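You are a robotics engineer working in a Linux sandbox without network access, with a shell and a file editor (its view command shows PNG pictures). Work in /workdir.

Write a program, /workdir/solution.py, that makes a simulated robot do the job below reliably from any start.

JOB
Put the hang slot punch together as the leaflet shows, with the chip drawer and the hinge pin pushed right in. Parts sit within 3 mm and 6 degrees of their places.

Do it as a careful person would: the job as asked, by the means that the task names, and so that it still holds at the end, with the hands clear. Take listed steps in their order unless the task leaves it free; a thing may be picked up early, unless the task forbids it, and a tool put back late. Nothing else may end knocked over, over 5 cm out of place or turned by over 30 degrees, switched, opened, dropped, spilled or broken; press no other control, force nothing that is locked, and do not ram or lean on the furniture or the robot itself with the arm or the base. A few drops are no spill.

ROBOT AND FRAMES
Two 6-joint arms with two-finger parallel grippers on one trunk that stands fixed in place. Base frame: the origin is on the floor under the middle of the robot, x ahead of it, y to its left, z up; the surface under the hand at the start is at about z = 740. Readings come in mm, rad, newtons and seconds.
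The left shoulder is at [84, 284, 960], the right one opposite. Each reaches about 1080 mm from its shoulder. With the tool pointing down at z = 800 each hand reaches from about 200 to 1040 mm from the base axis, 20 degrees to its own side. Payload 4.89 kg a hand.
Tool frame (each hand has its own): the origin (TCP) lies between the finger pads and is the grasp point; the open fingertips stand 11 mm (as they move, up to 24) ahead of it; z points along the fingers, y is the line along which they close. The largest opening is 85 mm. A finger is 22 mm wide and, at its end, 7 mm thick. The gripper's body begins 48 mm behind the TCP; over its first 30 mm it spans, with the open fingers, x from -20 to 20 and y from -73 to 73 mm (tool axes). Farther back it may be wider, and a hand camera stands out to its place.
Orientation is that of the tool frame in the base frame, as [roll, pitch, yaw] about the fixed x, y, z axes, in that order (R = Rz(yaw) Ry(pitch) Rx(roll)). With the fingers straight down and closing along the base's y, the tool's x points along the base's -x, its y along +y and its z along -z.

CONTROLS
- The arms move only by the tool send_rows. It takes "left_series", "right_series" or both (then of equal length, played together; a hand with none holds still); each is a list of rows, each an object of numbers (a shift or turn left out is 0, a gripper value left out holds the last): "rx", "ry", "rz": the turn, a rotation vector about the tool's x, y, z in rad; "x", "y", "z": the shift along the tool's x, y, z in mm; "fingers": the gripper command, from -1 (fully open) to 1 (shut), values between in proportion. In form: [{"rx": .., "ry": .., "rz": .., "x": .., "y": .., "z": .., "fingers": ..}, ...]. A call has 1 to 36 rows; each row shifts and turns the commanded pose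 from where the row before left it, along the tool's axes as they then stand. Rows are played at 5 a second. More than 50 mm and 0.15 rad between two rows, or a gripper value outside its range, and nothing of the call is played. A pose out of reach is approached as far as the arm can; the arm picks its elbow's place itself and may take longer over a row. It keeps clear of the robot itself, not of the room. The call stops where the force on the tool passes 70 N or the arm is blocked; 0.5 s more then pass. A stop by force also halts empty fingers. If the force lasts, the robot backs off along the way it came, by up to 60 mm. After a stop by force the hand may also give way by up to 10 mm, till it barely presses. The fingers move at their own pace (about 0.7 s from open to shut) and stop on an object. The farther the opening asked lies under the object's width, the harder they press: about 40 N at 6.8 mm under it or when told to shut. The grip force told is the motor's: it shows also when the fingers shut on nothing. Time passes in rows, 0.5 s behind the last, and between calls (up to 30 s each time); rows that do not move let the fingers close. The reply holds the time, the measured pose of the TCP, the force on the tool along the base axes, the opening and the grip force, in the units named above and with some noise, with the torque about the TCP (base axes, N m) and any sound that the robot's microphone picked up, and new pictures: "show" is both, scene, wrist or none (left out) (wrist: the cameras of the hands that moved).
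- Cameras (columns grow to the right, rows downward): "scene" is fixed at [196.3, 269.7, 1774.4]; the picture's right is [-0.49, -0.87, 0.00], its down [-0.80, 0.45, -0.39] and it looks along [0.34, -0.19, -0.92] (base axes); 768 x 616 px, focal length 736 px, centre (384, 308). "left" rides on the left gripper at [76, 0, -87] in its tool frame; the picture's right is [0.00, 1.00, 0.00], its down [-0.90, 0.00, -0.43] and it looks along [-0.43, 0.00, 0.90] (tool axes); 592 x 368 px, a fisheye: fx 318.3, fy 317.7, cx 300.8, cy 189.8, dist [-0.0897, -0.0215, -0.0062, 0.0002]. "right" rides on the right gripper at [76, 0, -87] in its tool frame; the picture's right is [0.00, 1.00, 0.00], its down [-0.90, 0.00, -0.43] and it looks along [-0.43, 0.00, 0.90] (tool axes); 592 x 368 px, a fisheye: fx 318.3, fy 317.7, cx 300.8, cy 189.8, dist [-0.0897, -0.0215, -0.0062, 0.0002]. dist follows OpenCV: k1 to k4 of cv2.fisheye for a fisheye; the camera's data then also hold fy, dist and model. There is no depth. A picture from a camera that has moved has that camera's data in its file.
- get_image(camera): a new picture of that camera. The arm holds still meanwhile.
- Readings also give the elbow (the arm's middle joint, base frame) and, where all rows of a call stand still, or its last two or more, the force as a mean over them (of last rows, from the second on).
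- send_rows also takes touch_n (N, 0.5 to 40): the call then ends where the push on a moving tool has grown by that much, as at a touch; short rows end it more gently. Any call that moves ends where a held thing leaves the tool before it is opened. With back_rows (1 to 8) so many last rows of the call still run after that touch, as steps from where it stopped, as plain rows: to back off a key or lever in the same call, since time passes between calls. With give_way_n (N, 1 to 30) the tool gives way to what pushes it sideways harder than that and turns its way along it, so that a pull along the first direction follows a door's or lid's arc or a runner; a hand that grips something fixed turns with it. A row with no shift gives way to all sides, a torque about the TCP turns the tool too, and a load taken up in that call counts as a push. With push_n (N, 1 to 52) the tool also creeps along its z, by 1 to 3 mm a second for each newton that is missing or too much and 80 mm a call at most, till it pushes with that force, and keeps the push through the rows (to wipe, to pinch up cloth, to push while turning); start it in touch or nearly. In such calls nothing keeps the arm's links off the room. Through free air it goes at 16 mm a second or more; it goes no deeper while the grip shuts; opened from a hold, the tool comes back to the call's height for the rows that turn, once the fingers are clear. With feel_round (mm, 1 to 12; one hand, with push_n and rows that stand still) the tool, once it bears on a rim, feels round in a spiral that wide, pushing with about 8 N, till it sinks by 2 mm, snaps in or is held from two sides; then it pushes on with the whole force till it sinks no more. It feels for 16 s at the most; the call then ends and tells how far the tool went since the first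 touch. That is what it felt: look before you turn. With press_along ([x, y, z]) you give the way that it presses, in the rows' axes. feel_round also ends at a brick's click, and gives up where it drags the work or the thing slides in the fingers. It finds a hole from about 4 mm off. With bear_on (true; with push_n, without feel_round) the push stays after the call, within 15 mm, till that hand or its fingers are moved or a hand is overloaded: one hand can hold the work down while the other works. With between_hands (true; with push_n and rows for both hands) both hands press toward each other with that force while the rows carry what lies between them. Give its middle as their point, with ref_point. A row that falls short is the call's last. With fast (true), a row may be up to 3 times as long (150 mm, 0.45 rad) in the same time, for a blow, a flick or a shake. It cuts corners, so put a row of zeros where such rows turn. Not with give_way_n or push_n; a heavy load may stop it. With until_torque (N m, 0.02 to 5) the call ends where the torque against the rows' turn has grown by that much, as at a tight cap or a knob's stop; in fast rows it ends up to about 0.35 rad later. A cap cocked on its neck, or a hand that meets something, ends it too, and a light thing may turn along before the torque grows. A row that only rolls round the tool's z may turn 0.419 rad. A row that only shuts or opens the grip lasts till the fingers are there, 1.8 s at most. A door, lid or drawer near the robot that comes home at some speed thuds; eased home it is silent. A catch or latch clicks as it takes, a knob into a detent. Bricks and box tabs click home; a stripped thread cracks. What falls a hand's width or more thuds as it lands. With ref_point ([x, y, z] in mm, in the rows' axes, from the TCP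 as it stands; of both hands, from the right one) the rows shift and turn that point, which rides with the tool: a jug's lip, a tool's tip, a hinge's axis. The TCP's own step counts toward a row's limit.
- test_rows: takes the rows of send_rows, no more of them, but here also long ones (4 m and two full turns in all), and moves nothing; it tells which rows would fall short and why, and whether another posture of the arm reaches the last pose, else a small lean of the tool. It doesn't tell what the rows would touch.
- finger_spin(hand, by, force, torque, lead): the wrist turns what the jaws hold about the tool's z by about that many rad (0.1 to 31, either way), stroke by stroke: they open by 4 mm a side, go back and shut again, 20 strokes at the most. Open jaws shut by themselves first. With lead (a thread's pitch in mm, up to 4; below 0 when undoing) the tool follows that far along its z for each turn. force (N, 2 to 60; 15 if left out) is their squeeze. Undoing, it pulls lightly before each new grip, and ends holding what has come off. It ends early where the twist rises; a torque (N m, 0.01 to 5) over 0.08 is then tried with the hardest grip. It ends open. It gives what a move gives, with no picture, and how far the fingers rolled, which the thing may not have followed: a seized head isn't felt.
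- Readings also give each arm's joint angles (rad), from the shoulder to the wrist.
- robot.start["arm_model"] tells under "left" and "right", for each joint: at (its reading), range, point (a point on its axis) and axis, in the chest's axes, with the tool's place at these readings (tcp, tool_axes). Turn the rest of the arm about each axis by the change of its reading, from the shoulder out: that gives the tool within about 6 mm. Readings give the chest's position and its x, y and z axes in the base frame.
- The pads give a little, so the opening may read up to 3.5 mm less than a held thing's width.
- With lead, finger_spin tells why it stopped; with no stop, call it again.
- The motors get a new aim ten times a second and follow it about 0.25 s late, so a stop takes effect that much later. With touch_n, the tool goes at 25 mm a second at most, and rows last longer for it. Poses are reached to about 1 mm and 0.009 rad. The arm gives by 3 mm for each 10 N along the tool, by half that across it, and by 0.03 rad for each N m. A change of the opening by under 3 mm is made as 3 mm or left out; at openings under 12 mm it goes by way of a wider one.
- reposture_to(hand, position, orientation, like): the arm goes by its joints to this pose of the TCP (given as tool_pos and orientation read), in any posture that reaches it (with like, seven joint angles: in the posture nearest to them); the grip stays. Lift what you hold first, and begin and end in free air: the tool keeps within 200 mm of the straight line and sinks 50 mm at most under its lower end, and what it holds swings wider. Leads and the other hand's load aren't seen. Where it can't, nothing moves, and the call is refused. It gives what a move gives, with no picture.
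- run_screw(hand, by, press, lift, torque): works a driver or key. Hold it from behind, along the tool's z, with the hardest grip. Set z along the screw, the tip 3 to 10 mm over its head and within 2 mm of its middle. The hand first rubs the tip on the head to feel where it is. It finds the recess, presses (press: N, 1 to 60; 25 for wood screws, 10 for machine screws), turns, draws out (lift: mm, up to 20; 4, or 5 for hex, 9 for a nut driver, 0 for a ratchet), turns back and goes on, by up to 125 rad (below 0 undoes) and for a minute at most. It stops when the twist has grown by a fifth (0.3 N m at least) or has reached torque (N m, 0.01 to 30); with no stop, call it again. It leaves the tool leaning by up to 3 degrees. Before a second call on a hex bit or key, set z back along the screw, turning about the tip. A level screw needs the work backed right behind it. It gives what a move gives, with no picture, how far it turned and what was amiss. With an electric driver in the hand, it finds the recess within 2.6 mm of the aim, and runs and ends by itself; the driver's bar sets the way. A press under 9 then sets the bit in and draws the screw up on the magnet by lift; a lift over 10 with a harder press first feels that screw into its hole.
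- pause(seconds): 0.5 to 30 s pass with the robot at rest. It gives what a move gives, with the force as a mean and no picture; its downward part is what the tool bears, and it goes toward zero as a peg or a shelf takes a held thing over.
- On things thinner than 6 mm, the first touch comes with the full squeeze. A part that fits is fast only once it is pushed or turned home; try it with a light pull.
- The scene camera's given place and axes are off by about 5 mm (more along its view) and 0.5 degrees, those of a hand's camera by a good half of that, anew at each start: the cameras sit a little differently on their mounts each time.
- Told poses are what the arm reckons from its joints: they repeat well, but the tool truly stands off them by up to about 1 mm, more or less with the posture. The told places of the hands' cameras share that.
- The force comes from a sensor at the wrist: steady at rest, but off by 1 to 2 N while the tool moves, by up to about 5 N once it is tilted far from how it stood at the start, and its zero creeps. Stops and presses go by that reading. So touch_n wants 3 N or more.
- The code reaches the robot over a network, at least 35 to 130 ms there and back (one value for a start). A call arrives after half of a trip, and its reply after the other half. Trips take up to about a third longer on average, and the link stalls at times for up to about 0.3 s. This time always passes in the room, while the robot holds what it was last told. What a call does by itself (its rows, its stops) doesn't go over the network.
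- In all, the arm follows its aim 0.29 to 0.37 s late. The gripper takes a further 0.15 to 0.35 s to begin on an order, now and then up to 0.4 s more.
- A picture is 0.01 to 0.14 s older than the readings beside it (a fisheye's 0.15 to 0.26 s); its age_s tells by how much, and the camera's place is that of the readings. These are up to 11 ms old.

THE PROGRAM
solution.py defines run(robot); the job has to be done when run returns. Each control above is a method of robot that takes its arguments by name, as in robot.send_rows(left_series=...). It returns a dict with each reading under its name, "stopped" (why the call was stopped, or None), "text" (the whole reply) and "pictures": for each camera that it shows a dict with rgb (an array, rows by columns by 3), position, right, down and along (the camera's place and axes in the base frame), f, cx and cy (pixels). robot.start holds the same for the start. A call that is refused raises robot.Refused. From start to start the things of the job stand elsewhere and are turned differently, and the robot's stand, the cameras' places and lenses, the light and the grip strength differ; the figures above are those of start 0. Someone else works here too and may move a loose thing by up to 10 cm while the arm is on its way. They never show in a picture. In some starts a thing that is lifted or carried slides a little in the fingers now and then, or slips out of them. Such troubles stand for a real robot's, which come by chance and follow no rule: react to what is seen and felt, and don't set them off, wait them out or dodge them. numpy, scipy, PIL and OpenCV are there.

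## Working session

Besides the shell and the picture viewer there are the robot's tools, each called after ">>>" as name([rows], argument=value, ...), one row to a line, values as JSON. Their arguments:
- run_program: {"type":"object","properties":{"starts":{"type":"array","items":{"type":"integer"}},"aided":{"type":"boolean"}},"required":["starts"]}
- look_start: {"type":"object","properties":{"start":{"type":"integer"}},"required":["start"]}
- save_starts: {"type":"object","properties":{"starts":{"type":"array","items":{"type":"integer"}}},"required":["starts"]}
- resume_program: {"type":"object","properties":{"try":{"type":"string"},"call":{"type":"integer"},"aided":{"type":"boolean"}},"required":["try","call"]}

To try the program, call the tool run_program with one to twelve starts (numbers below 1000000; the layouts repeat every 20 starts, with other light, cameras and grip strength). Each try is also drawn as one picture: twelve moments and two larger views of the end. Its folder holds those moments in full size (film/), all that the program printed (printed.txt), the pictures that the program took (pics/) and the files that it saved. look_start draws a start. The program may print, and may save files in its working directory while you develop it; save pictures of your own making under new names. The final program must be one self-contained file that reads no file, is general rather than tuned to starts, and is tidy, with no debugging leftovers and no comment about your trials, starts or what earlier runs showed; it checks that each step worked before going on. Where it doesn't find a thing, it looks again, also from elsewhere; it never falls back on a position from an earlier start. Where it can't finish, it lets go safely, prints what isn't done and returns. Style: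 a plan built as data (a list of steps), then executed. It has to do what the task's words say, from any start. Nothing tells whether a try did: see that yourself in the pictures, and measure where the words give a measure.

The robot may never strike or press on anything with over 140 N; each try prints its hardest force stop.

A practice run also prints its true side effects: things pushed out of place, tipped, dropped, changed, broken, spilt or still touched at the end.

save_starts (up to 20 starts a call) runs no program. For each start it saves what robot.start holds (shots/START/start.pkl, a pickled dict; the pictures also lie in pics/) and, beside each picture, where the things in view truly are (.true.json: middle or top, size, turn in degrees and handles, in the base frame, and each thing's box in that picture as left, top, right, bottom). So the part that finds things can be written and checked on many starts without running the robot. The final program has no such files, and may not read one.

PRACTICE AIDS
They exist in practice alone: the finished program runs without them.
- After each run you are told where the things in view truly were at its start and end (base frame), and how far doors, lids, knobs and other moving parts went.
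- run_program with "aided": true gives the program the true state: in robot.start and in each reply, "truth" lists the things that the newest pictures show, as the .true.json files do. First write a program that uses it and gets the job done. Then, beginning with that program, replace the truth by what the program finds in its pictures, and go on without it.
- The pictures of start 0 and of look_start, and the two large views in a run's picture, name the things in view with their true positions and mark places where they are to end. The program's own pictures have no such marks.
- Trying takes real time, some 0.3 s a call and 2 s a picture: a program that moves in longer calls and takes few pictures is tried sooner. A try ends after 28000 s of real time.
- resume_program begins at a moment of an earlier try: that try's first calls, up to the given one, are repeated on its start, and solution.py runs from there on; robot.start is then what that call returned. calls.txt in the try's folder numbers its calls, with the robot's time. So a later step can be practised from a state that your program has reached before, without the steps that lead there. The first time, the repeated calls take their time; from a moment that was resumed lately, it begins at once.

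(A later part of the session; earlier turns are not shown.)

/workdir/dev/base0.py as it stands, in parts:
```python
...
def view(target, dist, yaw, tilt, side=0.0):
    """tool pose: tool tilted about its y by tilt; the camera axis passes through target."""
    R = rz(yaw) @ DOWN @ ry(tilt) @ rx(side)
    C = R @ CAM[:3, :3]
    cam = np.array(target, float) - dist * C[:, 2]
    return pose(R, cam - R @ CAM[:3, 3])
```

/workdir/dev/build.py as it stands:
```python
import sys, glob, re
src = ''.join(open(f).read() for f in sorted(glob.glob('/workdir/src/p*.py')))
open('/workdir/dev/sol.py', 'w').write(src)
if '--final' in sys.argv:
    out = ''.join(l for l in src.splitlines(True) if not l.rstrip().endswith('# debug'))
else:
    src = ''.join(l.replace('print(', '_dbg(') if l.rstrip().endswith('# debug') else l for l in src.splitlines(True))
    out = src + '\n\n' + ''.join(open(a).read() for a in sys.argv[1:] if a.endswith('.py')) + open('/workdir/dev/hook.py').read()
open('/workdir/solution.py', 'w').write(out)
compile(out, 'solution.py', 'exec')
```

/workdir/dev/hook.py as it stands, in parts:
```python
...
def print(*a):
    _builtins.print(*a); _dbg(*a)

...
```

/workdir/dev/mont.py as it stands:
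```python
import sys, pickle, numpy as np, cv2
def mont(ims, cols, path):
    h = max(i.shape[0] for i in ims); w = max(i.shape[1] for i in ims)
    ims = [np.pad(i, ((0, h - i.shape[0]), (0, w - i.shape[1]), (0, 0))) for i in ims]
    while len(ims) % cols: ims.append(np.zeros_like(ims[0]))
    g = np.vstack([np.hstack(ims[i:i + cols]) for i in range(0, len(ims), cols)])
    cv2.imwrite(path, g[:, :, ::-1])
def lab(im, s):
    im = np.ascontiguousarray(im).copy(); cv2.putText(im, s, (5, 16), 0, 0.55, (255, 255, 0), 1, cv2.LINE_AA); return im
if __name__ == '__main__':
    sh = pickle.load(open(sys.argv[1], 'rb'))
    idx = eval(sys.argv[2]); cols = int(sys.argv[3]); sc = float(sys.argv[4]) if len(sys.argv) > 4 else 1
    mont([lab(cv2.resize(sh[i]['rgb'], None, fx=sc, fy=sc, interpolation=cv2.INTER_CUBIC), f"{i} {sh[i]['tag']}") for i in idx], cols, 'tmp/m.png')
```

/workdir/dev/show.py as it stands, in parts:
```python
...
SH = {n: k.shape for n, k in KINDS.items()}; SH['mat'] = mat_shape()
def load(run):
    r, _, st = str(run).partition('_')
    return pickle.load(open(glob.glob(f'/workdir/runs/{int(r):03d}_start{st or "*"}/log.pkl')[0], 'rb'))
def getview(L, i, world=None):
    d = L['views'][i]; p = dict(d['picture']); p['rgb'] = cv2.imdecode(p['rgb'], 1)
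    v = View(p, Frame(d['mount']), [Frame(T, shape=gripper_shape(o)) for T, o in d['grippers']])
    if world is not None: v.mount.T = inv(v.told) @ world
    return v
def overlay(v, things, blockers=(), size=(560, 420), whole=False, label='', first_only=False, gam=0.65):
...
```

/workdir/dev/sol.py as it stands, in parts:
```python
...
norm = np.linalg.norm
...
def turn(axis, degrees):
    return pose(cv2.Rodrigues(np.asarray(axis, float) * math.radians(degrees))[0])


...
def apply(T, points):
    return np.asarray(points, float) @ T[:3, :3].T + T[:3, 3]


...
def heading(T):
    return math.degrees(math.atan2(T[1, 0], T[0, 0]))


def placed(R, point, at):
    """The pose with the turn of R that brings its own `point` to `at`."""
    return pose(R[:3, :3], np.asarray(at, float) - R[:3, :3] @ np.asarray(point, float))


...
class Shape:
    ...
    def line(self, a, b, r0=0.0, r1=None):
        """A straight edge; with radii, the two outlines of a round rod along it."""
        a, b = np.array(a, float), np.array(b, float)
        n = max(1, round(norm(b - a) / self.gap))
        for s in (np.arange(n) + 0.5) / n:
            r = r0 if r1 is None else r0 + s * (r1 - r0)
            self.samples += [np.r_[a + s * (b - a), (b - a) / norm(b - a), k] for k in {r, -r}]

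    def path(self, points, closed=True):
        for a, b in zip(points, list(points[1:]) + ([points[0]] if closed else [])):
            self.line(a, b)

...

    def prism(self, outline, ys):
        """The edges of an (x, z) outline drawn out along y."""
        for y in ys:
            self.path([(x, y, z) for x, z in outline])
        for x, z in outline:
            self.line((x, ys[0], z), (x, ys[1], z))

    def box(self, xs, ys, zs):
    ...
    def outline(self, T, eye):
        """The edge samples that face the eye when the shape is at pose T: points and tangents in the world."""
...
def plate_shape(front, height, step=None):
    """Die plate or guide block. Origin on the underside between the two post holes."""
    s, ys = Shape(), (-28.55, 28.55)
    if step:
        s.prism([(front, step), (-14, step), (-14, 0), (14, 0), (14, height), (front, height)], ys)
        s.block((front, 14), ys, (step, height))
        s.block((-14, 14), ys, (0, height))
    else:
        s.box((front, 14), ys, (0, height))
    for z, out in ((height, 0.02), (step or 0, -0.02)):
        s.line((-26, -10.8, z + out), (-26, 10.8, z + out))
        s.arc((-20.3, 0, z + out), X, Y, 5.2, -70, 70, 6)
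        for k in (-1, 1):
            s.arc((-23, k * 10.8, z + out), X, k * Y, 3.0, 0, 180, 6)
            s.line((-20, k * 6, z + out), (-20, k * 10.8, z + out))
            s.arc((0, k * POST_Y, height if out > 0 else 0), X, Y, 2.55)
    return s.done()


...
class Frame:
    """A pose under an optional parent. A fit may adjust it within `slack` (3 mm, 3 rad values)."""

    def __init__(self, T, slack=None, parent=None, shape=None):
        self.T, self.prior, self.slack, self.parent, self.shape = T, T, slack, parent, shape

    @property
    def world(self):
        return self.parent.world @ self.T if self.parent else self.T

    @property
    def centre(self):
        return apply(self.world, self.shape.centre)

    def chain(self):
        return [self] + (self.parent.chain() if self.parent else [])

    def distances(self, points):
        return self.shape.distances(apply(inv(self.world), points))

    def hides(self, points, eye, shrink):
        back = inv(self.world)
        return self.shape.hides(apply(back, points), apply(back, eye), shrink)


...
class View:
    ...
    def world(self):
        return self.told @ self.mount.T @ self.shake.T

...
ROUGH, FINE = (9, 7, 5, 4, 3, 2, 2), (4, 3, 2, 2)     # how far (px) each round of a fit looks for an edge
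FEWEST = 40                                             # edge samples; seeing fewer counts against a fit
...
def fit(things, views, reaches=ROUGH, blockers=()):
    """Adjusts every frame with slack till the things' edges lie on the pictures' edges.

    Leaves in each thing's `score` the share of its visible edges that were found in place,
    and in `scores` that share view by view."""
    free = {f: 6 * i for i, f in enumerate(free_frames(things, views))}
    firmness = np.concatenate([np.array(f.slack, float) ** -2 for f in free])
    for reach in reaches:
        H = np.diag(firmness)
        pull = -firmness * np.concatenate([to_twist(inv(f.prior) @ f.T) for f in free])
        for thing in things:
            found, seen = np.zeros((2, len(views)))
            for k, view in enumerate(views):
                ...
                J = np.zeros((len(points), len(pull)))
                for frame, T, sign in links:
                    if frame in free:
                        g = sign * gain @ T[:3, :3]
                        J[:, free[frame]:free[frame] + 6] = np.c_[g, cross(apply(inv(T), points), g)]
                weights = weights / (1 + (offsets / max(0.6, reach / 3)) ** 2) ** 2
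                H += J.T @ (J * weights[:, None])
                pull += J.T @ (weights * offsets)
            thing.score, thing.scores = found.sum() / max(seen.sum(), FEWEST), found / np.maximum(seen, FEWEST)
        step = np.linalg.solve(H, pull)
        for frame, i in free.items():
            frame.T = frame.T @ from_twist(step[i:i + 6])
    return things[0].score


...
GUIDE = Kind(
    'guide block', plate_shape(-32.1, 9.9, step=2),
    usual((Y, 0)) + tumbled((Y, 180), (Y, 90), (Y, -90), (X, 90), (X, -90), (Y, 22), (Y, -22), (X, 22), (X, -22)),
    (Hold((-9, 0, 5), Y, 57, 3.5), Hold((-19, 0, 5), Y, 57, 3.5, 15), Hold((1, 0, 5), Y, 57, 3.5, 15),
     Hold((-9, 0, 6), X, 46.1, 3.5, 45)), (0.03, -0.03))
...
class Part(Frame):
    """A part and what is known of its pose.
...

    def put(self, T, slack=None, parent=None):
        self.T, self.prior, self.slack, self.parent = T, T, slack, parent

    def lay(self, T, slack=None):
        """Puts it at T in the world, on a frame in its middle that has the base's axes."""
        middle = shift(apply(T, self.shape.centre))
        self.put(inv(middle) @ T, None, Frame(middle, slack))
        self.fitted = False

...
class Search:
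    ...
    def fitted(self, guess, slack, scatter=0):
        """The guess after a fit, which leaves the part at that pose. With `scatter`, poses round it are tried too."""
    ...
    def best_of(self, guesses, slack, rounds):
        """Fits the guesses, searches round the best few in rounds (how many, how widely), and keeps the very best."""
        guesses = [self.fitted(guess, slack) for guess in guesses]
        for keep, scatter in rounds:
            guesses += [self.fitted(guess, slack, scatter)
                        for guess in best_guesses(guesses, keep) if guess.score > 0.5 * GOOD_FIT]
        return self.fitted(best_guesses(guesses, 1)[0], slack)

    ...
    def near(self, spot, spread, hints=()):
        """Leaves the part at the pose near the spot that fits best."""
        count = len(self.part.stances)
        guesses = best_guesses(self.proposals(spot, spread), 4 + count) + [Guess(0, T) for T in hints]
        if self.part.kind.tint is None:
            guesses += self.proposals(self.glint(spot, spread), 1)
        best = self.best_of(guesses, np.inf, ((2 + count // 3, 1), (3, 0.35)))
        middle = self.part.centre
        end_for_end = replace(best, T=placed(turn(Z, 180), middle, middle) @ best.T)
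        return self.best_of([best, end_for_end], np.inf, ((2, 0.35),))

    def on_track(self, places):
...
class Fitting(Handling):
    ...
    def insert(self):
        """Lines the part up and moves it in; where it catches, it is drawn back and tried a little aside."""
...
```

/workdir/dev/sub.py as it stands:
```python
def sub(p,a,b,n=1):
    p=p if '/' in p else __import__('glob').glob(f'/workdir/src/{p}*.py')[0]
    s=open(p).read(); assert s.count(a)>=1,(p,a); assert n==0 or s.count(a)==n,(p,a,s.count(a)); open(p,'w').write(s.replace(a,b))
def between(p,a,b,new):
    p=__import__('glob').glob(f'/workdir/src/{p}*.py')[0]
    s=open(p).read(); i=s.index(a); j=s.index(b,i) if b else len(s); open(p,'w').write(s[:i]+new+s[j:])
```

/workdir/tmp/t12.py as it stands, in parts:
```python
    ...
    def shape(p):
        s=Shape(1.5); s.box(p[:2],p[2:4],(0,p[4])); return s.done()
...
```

```bash
cd /workdir; export OMP_NUM_THREADS=1 OPENBLAS_NUM_THREADS=1; cat > tmp/t_flip.py <<'EOF'
import sys; sys.path.insert(0, '/workdir/dev')
from show import *
def cases(run):
    L = load(run); out = {}
    for k, f in enumerate(L['fits']):
        if f['things'][0][0] == 'guide block' and len(f['views']) == 2 and len(f['things']) == 1:
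            out[tuple(i for i, _ in f['views'])] = k
    return L, out
ims = []
for run in sys.argv[1:]:
    L, cs = cases(run)
    for key, k in cs.items():
        f = L['fits'][k]; T = f['things'][0][1]
        vs = [getview(L, i, W) for i, W in f['views']]
        if norm(vs[0].world[:3, 3] - T[:3, 3]) > 230 or abs(T[2, 2]) < 0.9 or f['things'][0][3] < 0.5: continue
        truth = [t for t in (L['views'][key[-1]]['truth'] or []) if 'guide' in t.get('name', '')]
        bl = [Frame(B, shape=SH[n]) for n, B in f['blockers']]
        res = []
        for flip in (0, 180):
            for flat in (False, True):
                p = Part(GUIDE); c = apply(T, GUIDE.shape.centre)
                T0 = placed(turn(Z, heading(T)) @ turn(X, flip), GUIDE.shape.centre, c) if flat else T @ placed(turn(X, flip), GUIDE.shape.centre, GUIDE.shape.centre)
                for v in vs: v.shake.T = np.eye(4)
                p.lay(T0, (20, 20, 20, 0.001, 0.001, 0.3) if flat else GUIDE.slack)
                fit([p], vs, (7, 5) + FINE, bl)
                res.append(f'{p.score:.2f} tilt {np.hypot(*p.world[2,:2]):.3f} low {apply(p.world, p.shape.corners)[:,2].min():.1f}')
                if '-i' in sys.argv[0:1] or len(ims) < 8 and not flat: ims += [overlay(v, [p], bl, label=f'{run} flip{flip}') for v in vs]
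        print(run, 'call', L['views'][key[0]]['call'], 'z', round(T[2,3],1), truth[0].get('tilt') if truth else '?', ' | '.join(res))
mont(ims[:8], 4, '/workdir/tmp/m.png')
EOF
python3 tmp/t_flip.py 26_213 26_211 26_214 26_207 26_208 26_212 26_209 26_210
```

```text
26_213 call 98 z 751.5 0 0.77 tilt 0.004 low 751.4 | 0.77 tilt 0.000 low 751.5 | 0.59 tilt 0.052 low 751.2 | 0.54 tilt 0.000 low 750.5
26_213 call 151 z 745.1 180 0.80 tilt 0.057 low 744.3 | 0.73 tilt 0.000 low 746.7 | 0.78 tilt 0.005 low 745.3 | 0.78 tilt 0.000 low 745.6
26_213 call 306 z 745.2 180 0.83 tilt 0.056 low 744.3 | 0.72 tilt 0.000 low 745.7 | 0.79 tilt 0.006 low 745.4 | 0.79 tilt 0.000 low 745.6
26_213 call 323 z 814.6 177 0.64 tilt 0.003 low 814.5 | 0.64 tilt 0.000 low 814.6 | 0.72 tilt 0.045 low 814.4 | 0.58 tilt 0.000 low 814.8
26_211 call 98 z 752.2 0 0.64 tilt 0.006 low 752.2 | 0.64 tilt 0.000 low 752.2 | 0.51 tilt 0.055 low 752.0 | 0.45 tilt 0.000 low 751.0
26_211 call 126 z 746.1 180 0.62 tilt 0.037 low 745.9 | 0.57 tilt 0.000 low 745.8 | 0.58 tilt 0.008 low 746.5 | 0.57 tilt 0.000 low 746.7
26_211 call 159 z 746.1 180 0.64 tilt 0.043 low 745.6 | 0.56 tilt 0.000 low 745.6 | 0.61 tilt 0.009 low 746.2 | 0.60 tilt 0.000 low 746.3
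26_211 call 341 z 746.2 180 0.66 tilt 0.033 low 745.9 | 0.61 tilt 0.000 low 746.0 | 0.63 tilt 0.009 low 746.3 | 0.62 tilt 0.000 low 746.6
26_214 call 118 z 751.8 0 0.77 tilt 0.006 low 751.7 | 0.76 tilt 0.000 low 751.7 | 0.58 tilt 0.055 low 751.4 | 0.52 tilt 0.000 low 750.5
26_214 call 177 z 745.1 180 0.80 tilt 0.056 low 744.2 | 0.70 tilt 0.000 low 746.6 | 0.79 tilt 0.007 low 745.2 | 0.78 tilt 0.000 low 745.5
26_214 call 400 z 745.0 180 0.82 tilt 0.059 low 744.1 | 0.68 tilt 0.000 low 745.6 | 0.78 tilt 0.010 low 745.2 | 0.77 tilt 0.000 low 745.5
26_214 call 417 z 815.0 177 0.68 tilt 0.019 low 814.4 | 0.65 tilt 0.000 low 814.9 | 0.75 tilt 0.060 low 814.1 | 0.56 tilt 0.000 low 815.2
26_207 call 119 z 751.5 0 0.74 tilt 0.002 low 751.6 | 0.74 tilt 0.000 low 751.6 | 0.56 tilt 0.053 low 751.4 | 0.51 tilt 0.000 low 750.5
26_207 call 146 z 745.7 0 0.81 tilt 0.002 low 745.7 | 0.81 tilt 0.000 low 745.9 | 0.60 tilt 0.039 low 745.3 | 0.55 tilt 0.000 low 745.6
26_207 call 167 z 746.1 0 0.76 tilt 0.002 low 746.2 | 0.76 tilt 0.000 low 746.3 | 0.58 tilt 0.045 low 746.0 | 0.54 tilt 0.000 low 745.4
26_207 call 395 z 746.1 0 0.83 tilt 0.005 low 746.1 | 0.83 tilt 0.000 low 746.3 | 0.63 tilt 0.042 low 745.6 | 0.57 tilt 0.000 low 746.0
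26_207 call 481 z 745.7 0 0.84 tilt 0.008 low 745.6 | 0.83 tilt 0.000 low 745.9 | 0.63 tilt 0.043 low 745.2 | 0.57 tilt 0.000 low 745.6
26_207 call 497 z 814.1 0 0.69 tilt 0.009 low 813.8 | 0.69 tilt 0.000 low 814.1 | 0.53 tilt 0.043 low 813.5 | 0.45 tilt 0.000 low 812.8
26_208 call 184 z 752.1 0 0.71 tilt 0.006 low 752.0 | 0.71 tilt 0.000 low 752.1 | 0.56 tilt 0.050 low 751.8 | 0.50 tilt 0.000 low 751.1
26_208 call 211 z 746.5 0 0.72 tilt 0.014 low 746.2 | 0.72 tilt 0.000 low 746.4 | 0.61 tilt 0.037 low 746.2 | 0.56 tilt 0.000 low 747.1
26_208 call 238 z 745.9 0 0.74 tilt 0.005 low 745.8 | 0.74 tilt 0.000 low 746.1 | 0.60 tilt 0.042 low 746.2 | 0.54 tilt 0.000 low 747.1
26_208 call 327 z 745.7 0 0.77 tilt 0.009 low 745.4 | 0.76 tilt 0.000 low 745.8 | 0.63 tilt 0.043 low 745.4 | 0.55 tilt 0.000 low 746.2
26_208 call 344 z 814.9 0 0.64 tilt 0.003 low 814.8 | 0.63 tilt 0.000 low 814.8 | 0.48 tilt 0.045 low 814.6 | 0.41 tilt 0.000 low 814.1
26_208 call 351 z 802.9 2 0.68 tilt 0.028 low 802.3 | 0.61 tilt 0.000 low 803.2 | 0.53 tilt 0.069 low 801.7 | 0.45 tilt 0.000 low 804.0
26_212 call 99 z 751.7 0 0.78 tilt 0.005 low 751.6 | 0.78 tilt 0.000 low 751.7 | 0.59 tilt 0.054 low 751.4 | 0.53 tilt 0.000 low 750.6
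26_212 call 306 z 746.0 0 0.87 tilt 0.008 low 745.9 | 0.86 tilt 0.000 low 746.2 | 0.71 tilt 0.053 low 745.7 | 0.58 tilt 0.000 low 746.9
26_212 call 322 z 814.1 0 0.65 tilt 0.020 low 813.7 | 0.62 tilt 0.000 low 814.3 | 0.47 tilt 0.023 low 813.8 | 0.45 tilt 0.000 low 813.9
26_209 call 340 z 752.1 0 0.75 tilt 0.002 low 752.1 | 0.75 tilt 0.000 low 752.1 | 0.58 tilt 0.051 low 751.9 | 0.51 tilt 0.000 low 751.1
26_209 call 357 z 815.6 0 0.70 tilt 0.005 low 815.4 | 0.70 tilt 0.000 low 815.5 | 0.52 tilt 0.041 low 815.1 | 0.47 tilt 0.000 low 816.0
26_210 call 121 z 752.0 0 0.79 tilt 0.004 low 752.0 | 0.79 tilt 0.000 low 752.1 | 0.59 tilt 0.050 low 751.8 | 0.54 tilt 0.000 low 751.2
26_210 call 148 z 745.9 0 0.85 tilt 0.004 low 745.9 | 0.85 tilt 0.000 low 746.0 | 0.64 tilt 0.036 low 745.4 | 0.60 tilt 0.000 low 745.6
26_210 call 363 z 815.5 0 0.78 tilt 0.011 low 815.2 | 0.74 tilt 0.001 low 815.3 | 0.50 tilt 0.013 low 815.0 | 0.48 tilt 0.000 low 815.5
```

View /workdir/tmp/m.png

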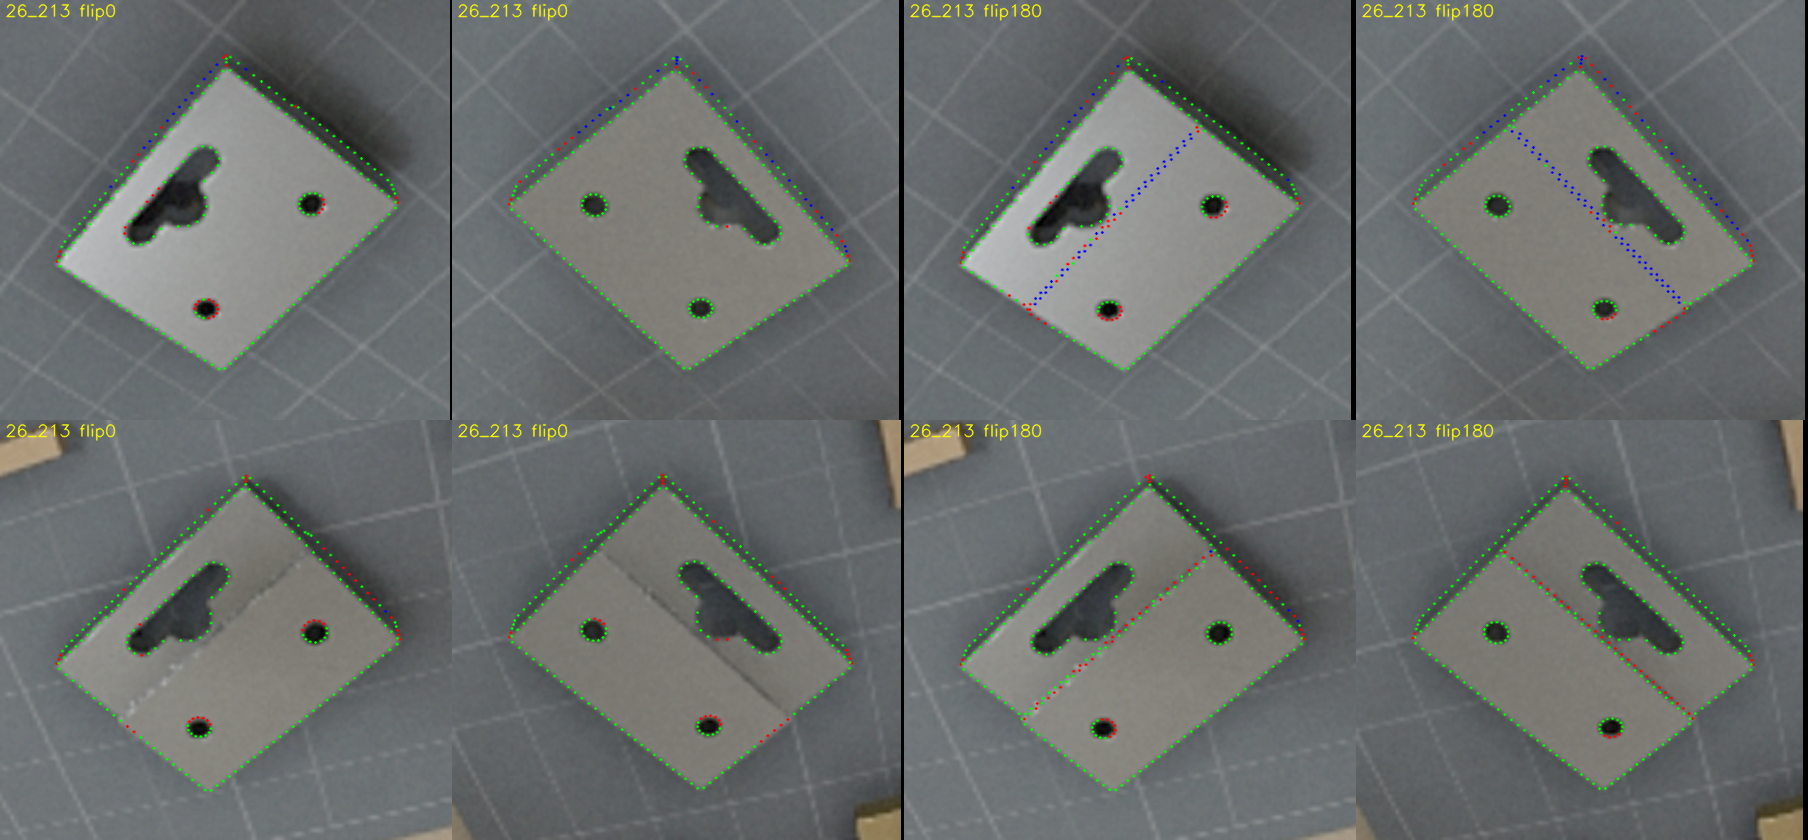

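```bash
cd /workdir; export OMP_NUM_THREADS=1; cat > tmp/scan_flip.py <<'EOF'
import pickle, glob, collections
for f in sorted(glob.glob('/workdir/runs/0[12]*/log.pkl')):
    if int(f.split('/')[3][:3]) < 13: continue
    try: L = pickle.load(open(f, 'rb'))
    except Exception as e: print(f, e); continue
    seen = collections.defaultdict(list)
    for i, v in enumerate(L['views']):
        for t in v['truth'] or []:
            if (t.get('tilt') or 0) > 150 and any(w in t['name'] for w in ('die', 'guide', 'drawer', 'lever', 'head')): seen[t['name']].append(i)
    if seen: print(f.split('/')[3], {k: (v[0], v[-1], len(v)) for k, v in seen.items()}, len(L['views']))
EOF
time python3 tmp/scan_flip.py
```

```text
025_start194 {'chip drawer': (56, 82, 27)} 176
025_start198 {'punch head': (170, 234, 65)} 235
025_start202 {'chip drawer': (47, 61, 15)} 159
026_start207 {'slot punch lever': (48, 270, 223)} 293
026_start209 {'punch head': (27, 96, 70), 'chip drawer': (46, 54, 9)} 97
026_start210 {'punch head': (27, 187, 161), 'slot punch lever': (44, 202, 159)} 235
026_start211 {'punch head': (22, 138, 117), 'guide block': (31, 168, 138), 'chip drawer': (45, 53, 9)} 169
026_start212 {'punch head': (22, 118, 97)} 119
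026_start213 {'punch head': (22, 253, 232), 'guide block': (36, 285, 250)} 286
026_start214 {'guide block': (39, 185, 147)} 186
real	0m7.991s
user	0m4.875s
sys	0m2.151s
```

```bash
cd /workdir; export OMP_NUM_THREADS=1 OPENBLAS_NUM_THREADS=1; cp -r src src_old9; cat > tmp/e1.py <<'EOF'
import sys; sys.path.insert(0, '/workdir/dev')
from sub import *
sub('p3', '''    Leaves in each thing's `score` the share of its visible edges that were found in place,
    and in `scores` that share view by view."""''', '''    Leaves in each thing's `score` the share of its visible edges that were found in place, in `scores` that
    share view by view, and in `credit` how many more edge samples were found than chance would give."""''')
sub('p3', '''found / np.maximum(seen, FEWEST)
''', '''found / np.maximum(seen, FEWEST)
            thing.credit = found.sum() - 0.35 * seen.sum()
''')
sub('p2', '''        s.prism([(front, step), (-14, step), (-14, 0), (14, 0), (14, height), (front, height)], ys)
''', '''        outline = [(front, step), (-14, step), (-14, 0), (14, 0), (14, height), (front, height)]
        s.prism(outline, ys, but=outline[1])
''')
sub('p2', '''    def prism(self, outline, ys):
        """The edges of an (x, z) outline drawn out along y."""
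        for y in ys:
            self.path([(x, y, z) for x, z in outline])
        for x, z in outline:
            self.line((x, ys[0], z), (x, ys[1], z))
''', '''    def prism(self, outline, ys, but=None):
        """The edges of an (x, z) outline drawn out along y. The corner `but` draws none."""
        for y in ys:
            self.path([(x, y, z) for x, z in outline])
        for x, z in outline:
            if (x, z) != but:
                self.line((x, ys[0], z), (x, ys[1], z))
''')
EOF
python3 tmp/e1.py; python3 dev/build.py
cat > tmp/t_flip.py <<'EOF'
import sys; sys.path.insert(0, '/workdir/dev')
from show import *
def cases(run):
    L = load(run); out = {}
    for k, f in enumerate(L['fits']):
        if f['things'][0][0] == 'guide block' and len(f['views']) == 2 and len(f['things']) == 1:
            out[tuple(i for i, _ in f['views'])] = k
    return L, out
ims = []
for run in sys.argv[1:]:
    L, cs = cases(run)
    for key, k in cs.items():
        f = L['fits'][k]; T = f['things'][0][1]
        vs = [getview(L, i, W) for i, W in f['views']]
        if norm(vs[0].world[:3, 3] - T[:3, 3]) > 230 or f['things'][0][3] < 0.45 or T[2, 3] > 795: continue
        truth = [t for t in (L['views'][key[-1]]['truth'] or []) if 'guide' in t.get('name', '')]
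        bl = [Frame(B, shape=SH[n]) for n, B in f['blockers']]
        res = []
        for flip in (0, 180):
                p = Part(GUIDE); c = apply(T, GUIDE.shape.centre)
                T0 = T @ placed(turn(X, flip), GUIDE.shape.centre, GUIDE.shape.centre)
                for v in vs: v.shake.T = np.eye(4)
                p.lay(T0, GUIDE.slack)
                fit([p], vs, (7, 5) + FINE, bl)
                res.append((p.score, p.credit))
                if abs(T[2, 2]) < 0.8: ims += [overlay(v, [p], bl, label=f'{run} flip{flip} {p.credit:.0f}') for v in vs]
        print(run, 'call', L['views'][key[0]]['call'], 'z', round(T[2,3],1), T[2,:3].round(1), truth[0].get('tilt') if truth else '?', np.round(res, 2).ravel(), 'diff', round(res[1][1] - res[0][1]))
if ims: mont(ims[:12], 4, '/workdir/tmp/m.png')
EOF
python3 tmp/t_flip.py 26_213 26_211 26_214 26_207 26_208 26_212 $(ls runs | grep "^025\|^022" | sed 's/^0//; s/start//')
```

```text
26_213 call 98 z 751.5 [-0.  0.  1.] 0 [  0.77 193.89   0.65 154.77] diff -39
26_213 call 125 z 759.3 [-1. -0. -0.] 90 [  0.69 146.57   0.59 117.76] diff -29
26_213 call 151 z 745.1 [0.1 0.  1. ] 180 [  0.8  208.12   0.84 253.99] diff 46
26_213 call 306 z 745.2 [0.1 0.  1. ] 180 [  0.83 208.41   0.84 239.28] diff 31
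26_211 call 98 z 752.2 [-0.  0.  1.] 0 [  0.64 135.35   0.57 114.96] diff -20
26_211 call 126 z 746.1 [ 0. -0.  1.] 180 [  0.62 127.24   0.59 125.03] diff -2
26_211 call 159 z 746.1 [0. 0. 1.] 180 [  0.64 132.78   0.63 148.01] diff 15
26_211 call 341 z 746.2 [ 0. -0.  1.] 180 [  0.66 142.14   0.64 150.61] diff 8
26_214 call 118 z 751.8 [-0. -0.  1.] 0 [  0.77 192.38   0.64 153.7 ] diff -39
26_214 call 149 z 759.0 [-1.  0. -0.] 90 [  0.7  164.93   0.6  117.34] diff -48
26_214 call 177 z 745.1 [0.1 0.  1. ] 180 [  0.8  207.79   0.82 247.  ] diff 39
26_214 call 400 z 745.0 [0.1 0.  1. ] 180 [  0.82 201.77   0.82 232.66] diff 31
26_207 call 119 z 751.5 [-0. -0.  1.] 0 [  0.74 178.19   0.62 141.26] diff -37
26_207 call 146 z 745.7 [ 0. -0.  1.] 0 [  0.81 207.93   0.66 159.46] diff -48
26_207 call 167 z 746.1 [ 0. -0.  1.] 0 [  0.76 190.42   0.65 154.05] diff -36
26_207 call 395 z 746.1 [ 0. -0.  1.] 0 [  0.83 221.89   0.69 178.32] diff -44
26_207 call 481 z 745.7 [0. 0. 1.] 0 [  0.84 214.89   0.7  175.72] diff -39
26_208 call 184 z 752.1 [-0. -0.  1.] 0 [  0.71 167.82   0.61 138.2 ] diff -30
26_208 call 211 z 746.5 [0. 0. 1.] 0 [  0.72 170.94   0.64 154.55] diff -16
26_208 call 238 z 745.9 [0. 0. 1.] 0 [  0.74 181.53   0.63 148.24] diff -33
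26_208 call 327 z 745.7 [0. 0. 1.] 0 [  0.77 181.57   0.66 157.04] diff -25
26_212 call 99 z 751.7 [-0.  0.  1.] 0 [  0.78 200.22   0.65 159.09] diff -41
26_212 call 125 z 774.0 [-0.  1. -0.] 90 [  0.74 179.53   0.48  65.03] diff -114
26_212 call 131 z 773.7 [-0.  1. -0.] 90 [  0.67 149.57   0.53  90.92] diff -59
26_212 call 286 z 774.1 [-0.  1. -0.] 90 [  0.7  161.3    0.46  59.14] diff -102
26_212 call 306 z 746.0 [-0. -0.  1.] 0 [  0.87 233.87   0.75 202.08] diff -32
22_184 call 86 z 752.0 [-0.  0.  1.] 0 [  0.69 157.46   0.6  129.65] diff -28
22_185 call 163 z 752.0 [-0.  0.  1.] 0 [  0.79 203.85   0.66 162.37] diff -41
22_186 call 139 z 752.2 [-0. -0.  1.] 0 [  0.65 140.81   0.57 112.73] diff -28
22_187 call 146 z 752.1 [-0. -0.  1.] 0 [  0.71 165.8    0.6  132.8 ] diff -33
22_188 call 84 z 751.9 [-0. -0.  1.] 0 [  0.69 159.17   0.59 127.51] diff -32
22_188 call 226 z 752.0 [ 0. -0.  1.] 0 [  0.8  208.16   0.66 156.23] diff -52
22_189 call 143 z 752.0 [-0. -0.  1.] 0 [  0.66 141.04   0.57 116.44] diff -25
22_190 call 151 z 752.0 [-0. -0.  1.] 0 [  0.72 170.41   0.62 140.24] diff -30
22_191 call 144 z 752.3 [-0.  0.  1.] 0 [  0.72 172.17   0.62 138.89] diff -33
22_192 call 136 z 751.9 [-0. -0.  1.] 0 [  0.62 124.66   0.55 103.86] diff -21
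22_193 call 215 z 751.9 [-0.  0.  1.] 0 [  0.7  162.02   0.6  132.21] diff -30
22_200 call 146 z 751.9 [-0. -0.  1.] 0 [  0.66 141.97   0.57 116.28] diff -26
22_220 call 141 z 752.3 [-0. -0.  1.] 0 [  0.63 131.45   0.55 101.96] diff -29
22_220 call 165 z 751.4 [-0.   0.2  1. ] 9 [  0.74 168.58   0.61 130.66] diff -38
25_194 call 113 z 751.8 [-0. -0.  1.] 0 [  0.72 169.24   0.62 139.18] diff -30
25_194 call 192 z 751.7 [-0. -0.  1.] 0 [  0.82 213.09   0.67 162.41] diff -51
25_194 call 266 z 751.7 [-0.  0.  1.] 0 [  0.79 197.26   0.65 152.53] diff -45
25_194 call 500 z 751.0 [-0.  0.  1.] 0 [  0.72 155.49   0.6  119.61] diff -36
25_194 call 528 z 751.6 [-0. -0.  1.] 0 [  0.72 170.83   0.61 135.19] diff -36
25_194 call 554 z 752.0 [-0. -0.  1.] 0 [  0.83 215.48   0.68 163.58] diff -52
25_195 call 191 z 751.9 [-0.  0.  1.] 0 [  0.78 199.7    0.66 164.23] diff -35
25_196 call 98 z 752.0 [0. 0. 1.] 0 [  0.66 142.37   0.57 113.07] diff -29
25_196 call 220 z 752.0 [ 0. -0.  1.] 0 [  0.77 192.68   0.64 149.9 ] diff -43
25_196 call 246 z 751.7 [0. 0. 1.] 0 [  0.76 166.48   0.64 134.31] diff -32
25_196 call 272 z 746.1 [0. 0. 1.] 0 [  0.72 171.84   0.62 140.76] diff -31
25_197 call 140 z 751.9 [-0.  0.  1.] 0 [  0.76 189.77   0.64 149.74] diff -40
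25_197 call 165 z 749.8 [0.  0.1 1. ] 8 [  0.87 228.33   0.7  175.58] diff -53
25_198 call 85 z 752.0 [-0.  0.  1.] 0 [  0.79 201.21   0.65 157.33] diff -44
25_198 call 91 z 751.8 [-0.  0.  1.] 0 [  0.88 212.27   0.76 212.06] diff 0
25_198 call 97 z 751.8 [ 0. -0.  1.] 0 [  0.79 198.29   0.64 150.32] diff -48
25_198 call 135 z 752.1 [-0. -0.  1.] 0 [  0.89 243.26   0.72 186.07] diff -57
25_198 call 141 z 751.8 [-0. -0.  1.] 0 [  0.85 230.22   0.7  172.64] diff -58
25_198 call 147 z 751.8 [ 0. -0.  1.] 0 [  0.8  206.6    0.65 156.96] diff -50
25_198 call 196 z 752.0 [-0.  0.  1.] 0 [  0.85 231.51   0.68 174.74] diff -57
25_198 call 202 z 751.6 [-0.  0.  1.] 0 [  0.85 214.19   0.7  163.29] diff -51
25_198 call 208 z 752.0 [0. 0. 1.] 0 [  0.83 192.59   0.67 146.76] diff -46
25_198 call 278 z 751.9 [-0.  0.  1.] 0 [  0.81 210.58   0.66 162.77] diff -48
25_198 call 284 z 752.1 [-0.  0.  1.] 0 [  0.89 216.8    0.77 218.47] diff 2
25_198 call 290 z 751.7 [ 0. -0.  1.] 0 [  0.79 198.47   0.64 148.26] diff -50
25_198 call 347 z 751.7 [-0. -0.  1.] 0 [  0.89 242.81   0.72 185.07] diff -58
25_198 call 353 z 751.7 [ 0. -0.  1.] 0 [  0.85 227.83   0.7  169.8 ] diff -58
25_198 call 359 z 751.7 [ 0. -0.  1.] 0 [  0.81 212.7    0.66 162.72] diff -50
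25_198 call 480 z 751.8 [-0.  0.  1.] 0 [  0.86 235.51   0.69 179.93] diff -56
25_199 call 191 z 752.4 [-0.  0.  1.] 0 [  0.78 196.59   0.64 152.01] diff -45
25_201 call 86 z 751.7 [-0.  0.  1.] 0 [  0.79 202.05   0.65 158.95] diff -43
25_201 call 92 z 751.6 [ 0. -0.  1.] 0 [  0.92 220.48   0.76 181.7 ] diff -39
25_201 call 212 z 751.6 [ 0. -0.  1.] 0 [  0.9  253.75   0.72 190.92] diff -63
25_201 call 238 z 751.6 [-0.  0.  1.] 0 [  0.87 233.19   0.7  175.8 ] diff -57
25_201 call 264 z 751.6 [-0.  0.  1.] 0 [  0.81 213.58   0.67 164.49] diff -49
25_202 call 86 z 752.1 [-0.  0.  1.] 0 [  0.76 188.83   0.63 147.12] diff -42
25_202 call 92 z 752.2 [-0.  0.  1.] 0 [  0.79 191.53   0.65 150.12] diff -41
25_202 call 175 z 752.1 [ 0. -0.  1.] 0 [  0.86 230.49   0.7  173.11] diff -57
25_202 call 181 z 752.0 [0. 0. 1.] 0 [  0.76 178.55   0.62 133.34] diff -45
25_202 call 313 z 752.1 [-0.  0.  1.] 0 [  0.81 214.92   0.67 166.11] diff -49
25_203 call 156 z 751.9 [-0. -0.  1.] 0 [  0.76 189.62   0.64 148.96] diff -41
25_204 call 206 z 751.5 [-0. -0.  1.] 0 [  0.7  160.6    0.6  132.64] diff -28
25_204 call 232 z 752.1 [-0. -0.  1.] 0 [  0.8  198.07   0.66 153.45] diff -45
25_204 call 258 z 745.4 [0. 0. 1.] 0 [  0.81 215.11   0.67 168.95] diff -46
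25_205 call 99 z 751.9 [-0. -0.  1.] 0 [  0.66 141.03   0.58 117.45] diff -24
25_205 call 146 z 752.5 [-0. -0.  1.] 0 [  0.75 175.6    0.64 142.45] diff -33
25_205 call 250 z 752.3 [ 0. -0.  1.] 0 [  0.67 134.1    0.57  99.28] diff -35
25_205 call 375 z 752.2 [-0. -0.  1.] 0 [  0.67 149.54   0.58 120.59] diff -29
25_205 call 401 z 752.0 [ 0. -0.  1.] 0 [  0.78 197.79   0.64 153.48] diff -44
25_205 call 428 z 758.0 [ 0.1 -0.4  0.9] 23 [  0.71 157.02   0.58 112.73] diff -44
25_206 call 85 z 752.2 [-0. -0.  1.] 0 [  0.67 149.49   0.58 121.37] diff -28
25_206 call 91 z 752.2 [ 0. -0.  1.] 0 [  0.71 166.34   0.59 123.37] diff -43
25_206 call 195 z 752.5 [ 0. -0.  1.] 0 [  0.77 182.68   0.63 139.57] diff -43
25_206 call 221 z 746.1 [ 0. -0.  1.] 0 [  0.72 147.67   0.6  115.27] diff -32
25_206 call 248 z 746.2 [-0. -0.  1.] 0 [  0.66 145.2    0.57 117.42] diff -28
```

```bash
cd /workdir; export OMP_NUM_THREADS=1 OPENBLAS_NUM_THREADS=1; cat > tmp/e2.py <<'EOF'
import sys; sys.path.insert(0, '/workdir/dev')
from sub import *
sub('p7', '''        return self.best_of([best, end_for_end], np.inf, ((2, 0.35),))
''', '''        best = self.best_of([best, end_for_end], np.inf, ((2, 0.35),))
        return self.either_way_up(best) if self.part.kind is GUIDE and self.part.may_have_tumbled else best

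    def either_way_up(self, guess):
        """The guide looks nearly alike from both sides: the true one has more edges to its credit and lies level."""
        part, middle = self.part, self.part.shape.centre

        def credit(side):
            self.fitted(side, np.inf)
            print('   side', part.world[2, :3].round(3), round(part.credit))  # debug
            return part.credit - 600 * min(0.06, norm(part.world[2, :2]))

        over = replace(guess, T=guess.T @ placed(turn(X, 180), middle, middle))
        return self.fitted(max((guess, over), key=credit), np.inf)
''')
sub('p5', '''    def put(self, T, slack=None, parent=None):
''', '''    @property
    def may_have_tumbled(self):
        return any(stance.unusual for stance in self.stances)

    def put(self, T, slack=None, parent=None):
''')
EOF
python3 tmp/e2.py; python3 dev/build.py; sed -n '/^def mat_shape/,$p' src/p2_shapes.py; cat tmp/t_push.py; for r in 208 209 212 213; do echo == $r; grep -n "spring\|push\|grasp cost" runs/026_start$r/debug.txt | grep -v "^[0-9]*:\[[0-9]*\]  *return spring \[\|likely" | tail -14 | cut -c1-170; done
```

```text
def mat_shape(rim=True):
    """The mat with its wooden rests. Origin in the middle of its top."""
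    s = Shape(gap=3.0)
    for xs, ys, top in (((-2.3, 60), (-199.5, -159.5), 14.7), ((-71, -45), (263, 307), 24.7),
                        ((-109, -65), (150, 190), 7.7), ((7, 45), (150, 190), 5.8)):
        for x in xs:
            s.box((x - 3, x + 3), ys, (0, top))
    for y in (-274, -318.7):
        s.box((-89, -71), (y - 4, y + 4), (0, 12))
    if rim:
        s.gap = 8.0
        s.path([(*(MAT_HALF * k), 0) for k in ((1, 1), (1, -1), (-1, -1), (-1, 1))])
    return s.done()


def room_shape():
    """Keep-out zones in the mat's frame: mat, table, the wall on the left, and the leaflet behind the mat."""
    s = Shape()
    s.block((-MAT_HALF[0], MAT_HALF[0]), (-MAT_HALF[1], MAT_HALF[1]), (-20, 0))
    s.block((-400, 600), (-900, 900), (-200, -MAT_THICKNESS))
    s.block((-900, 900), (612, 900), (-200, 1500))
    s.solid([(x, y, z) for x, z in ((190, -6), (275, 270), (500, 270), (500, -6)) for y in (-330, 330)])
    return s.done()


CAMERA_IN_TOOL = pose(np.array([[0, 1, 0], [-0.9023, 0, -0.4311], [-0.4311, 0, 0.9023]]).T, (76, 0, -87))
FINGER_HALF_WIDTH = 11.0
FINGER_PROFILE = (      # how far up from the tip, how thick there, and half as wide
    (0, 7, 11), (5, 7, 11), (6, 12.5, 11), (34, 13, 11), (44, 28, 20), (51, 32, 20), (60, 32, 20))


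def fingertip(opening):
    """How far the fingertips stand ahead of the TCP."""
    return math.sqrt(57.2 ** 2 - (opening / 2 - 5.5) ** 2) - 33.0


@lru_cache(None)
def gripper_shape(opening):
    """Fingers, body, camera and wrist in the tool frame; `skin` holds points on their surface."""
    s, tip, skin = Shape(), fingertip(opening), []
    ups, thicks, halves = zip(*FINGER_PROFILE)
    for k in (-1, 1):
        for pair in zip(FINGER_PROFILE, FINGER_PROFILE[1:]):
            s.solid([(x, k * (opening / 2 + y), tip - up) for up, thick, half in pair
                     for x in (-half, half) for y in (0, thick)])
        for up in (0, 3, 6, 11, 16, 22, 28, 34, 39, 44, 51, 60):
            thick, half = np.interp(up, ups, thicks), np.interp(up, ups, halves)
            skin += [(x, k * (opening / 2 + y), tip - up) for x in np.linspace(-half, half, 6)
                     for y in (0, thick / 2, thick)]
    span = 45 + opening / 3
    for xs, ys, zs in (((-20, 20), (-span, span), (-78, -48)), ((-38, 38), (-42, 42), (-150, -78)),
                       ((62, 104), (-22, 22), (-118, -76)), ((-58, 58), (-58, 58), (-290, -150))):
        s.block(xs, ys, zs)
        skin += itertools.product(*(np.linspace(*ends, 4) for ends in (xs, ys, zs)))
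    s.skin = np.array(skin)
    return s.done()


import sys; sys.path[:0] = ['/workdir/dev', '/workdir/tmp']; sys.argv.append('-x')
import fake; from fake import *
n = 6
S.update(T=layout(n), mat=mat_of(f'0_{n}'), true={}, moved=set(), step='prepare', h=None, cg=0, tests=0, tumble=False, rng=None)
r = Fake(n)
bench = Bench(r, [Part(step.kind, step.track) for step in PLAN]); finder = Finder(bench)
fittings = [step.skill(bench, finder, step, part) for step, part in zip(PLAN, bench.parts)]
prepare(bench, finder)
for i in (0, 1, 2, 3):
    bench.parts[i].put(PLAN[i].seat, None, bench.body); bench.parts[i].fitted = True
f = fittings[4]; S['h'] = f; sp = f.part
B, M = bench.body.T, bench.mat.T
cases = {'slot stand': B @ shift((25, 24, 19.6)), 'slot mid': B @ shift((24, 3, 19.6)), 'slot lying': B @ placed(turn(X, 90), (0, 0, 7.8), (25, -10, 25.4)),
         'rests': M @ shift((-58, 280, 0)), 'rests lying': M @ placed(turn(Y, 90), (0, 0, 7.8), (-58, 285, 5.8)),
         'front of guide': B @ shift((-44, 5, 19.6)), 'channel': B @ shift((45, 20, 50)), 'channel lying': B @ placed(turn(X, 90), (0, 0, 7.8), (45, 10, 55.8)),
         'on guide': B @ shift((12, 0, 34)), 'by post': B @ placed(turn(X, 90), (0, 0, 7.8), (3, 3, 39.8)), 'by tower': B @ shift((66, 0, 0)), 'by side': B @ shift((10, 44.5, 0)),
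         'by handle': B @ shift((-3, -45, 0))}
for k, T in cases.items():
    sp.lay(T); t0 = time.process_time()
    g = None if k.startswith(('slot', 'rests')) else f.choose_grasp(bench.left, f.tilt_cost)
    t0 = time.process_time(); P = sorted(f.pushes(), key=lambda p: -p[0]); dt = time.process_time() - t0
    print(k, 'grasp' if g else 'NO GRASP', len(P), round(dt, 1), *[(round(m, 1), (inv(B) @ a)[:3, 3].round().tolist(), (b - a)[:2, 3].round().tolist(), round(lean_and_yaw(a)[1])) for m, a, b in P[:1]])
== 208
403:[766] found return spring [459.6 -14.6 786.9] [-1. -0.  0.] -48 [0.25 0.24] 0.18
404:[774] found return spring [519.6 -33.  801.9] [-1.  0. -0.] -127 [0.32 0.43] 0.05
405:[780] found return spring [500.   39.  751.5] [-1.  0.  0.] -164 [0.2  0.23] 0.05
406:[787]   track return spring [0.11 0.05 0.01 0.03 0.08 0.08 0.12] [ 0.747 -0.19  23.976 -0.004 -0.036 -0.008]
407:[787] found return spring [473.4 -60.8 751.8] [-1.  0.  0.] 0 [0.35 0.58] 0.09
435:[819] found return spring [264.2 164.2 751.5] [-1.  0.  0.] -178 [0.34 0.33] 0.12
436:[827]   track return spring [0.11 0.08] [-0.224  0.272  0.43   0.016 -0.032 -0.   ]
437:[827] found return spring [458.5 -15.9 787.1] [-1.  0.  0.] 4 [0.3  0.19] 0.12
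438:[834] found return spring [515.8   6.7 802.9] [-1. -0.  0.] 91 [0.53 0.16] 0.03
439:[840] found return spring [499.3  32.2 752.3] [-1. -0. -0.] 6 [0.31 0.4 ] 0.05
440:[847]   track return spring [0.14 0.06 0.08 0.07 0.09 0.04 0.03] [-1.147  0.12   0.475 -0.004  0.05  -0.001]
441:[847] found return spring [487.8 -58.9 753.9] [ 0. -0.  1.] -178 [0.2  0.25] 0.06
442:[847] return spring: the return spring is not to be seen
447:[848] Not done: return spring, return spring, punch head, slot punch lever, hinge pin
== 209
193:[429]    grasp cost inf
194:[429]    grasp cost inf
195:[429]    grasp cost inf
196:[429]    grasp cost inf
197:[430] return spring: the fingers cannot get at the return spring
200:[430] == return spring
201:[436] found return spring [378.2 322.7 752.7] [0.002 0.    1.   ] 40 [0.75 0.78] 1.05
202:[436]    neighbour return spring [381.2 367.7 752.9] [381.5 367.6 752.4] 0.93
203:[436]    grasp cost inf
204:[436]    grasp cost inf
205:[436]    grasp cost inf
206:[436]    grasp cost inf
207:[437] return spring: the fingers cannot get at the return spring
212:[437] Not done: return spring, return spring, punch head, slot punch lever, hinge pin
== 212
241:[496] found return spring [424.8 390.1 752.5] [0. 0. 1.] 173 [0.79 0.8 ] 1.1
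242:[496]    grasp cost inf
243:[496]    grasp cost inf
244:[496]    grasp cost inf
245:[496]    grasp cost inf
246:[497] return spring: the fingers cannot get at the return spring
249:[497] == return spring
250:[503] found return spring [424.6 390.2 752.9] [ 0.    -0.003  1.   ] -178 [0.72 0.72] 0.62
251:[503]    grasp cost inf
252:[503]    grasp cost inf
253:[503]    grasp cost inf
254:[503]    grasp cost inf
255:[504] return spring: the fingers cannot get at the return spring
260:[504] Not done: return spring, punch head, slot punch lever, hinge pin
== 213
439:[1009]    grasp cost inf
440:[1009]    grasp cost inf
441:[1011]    grasp cost 253.4
448:[1036]    grasp cost inf
449:[1036]    grasp cost inf
450:[1037]    grasp cost 37.3
455:[1058]    grasp cost 13.4
466:[1089]    grasp cost 6.6
477:[1121]    grasp cost 6.8
489:[1159]   push 6 2.0 [ 1.2 -9.3  1.5] [-0.4  2.2 -2.5] [617.3  58.  823.5] None
490:[1160]   push 9 3.3 [  3.5 -13.4   1. ] [-1.6  5.2 -2. ] [617.4  58.8 823.6] None
491:[1161]   push 12 5.1 [  4.3 -17.2   1.5] [-1.8  9.5 -1.8] [617.4  60.5 823.6] None
492:[1162]   push 15 6.6 [  4.8 -22.1   1.6] [-2.5 13.4 -1.7] [617.3  61.8 823.5] None
493:[1163]   push 18 8.4 [  6.3 -26.2   1.6] [-3.4 17.6 -1.3] [617.3  63.4 823.5] None
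```

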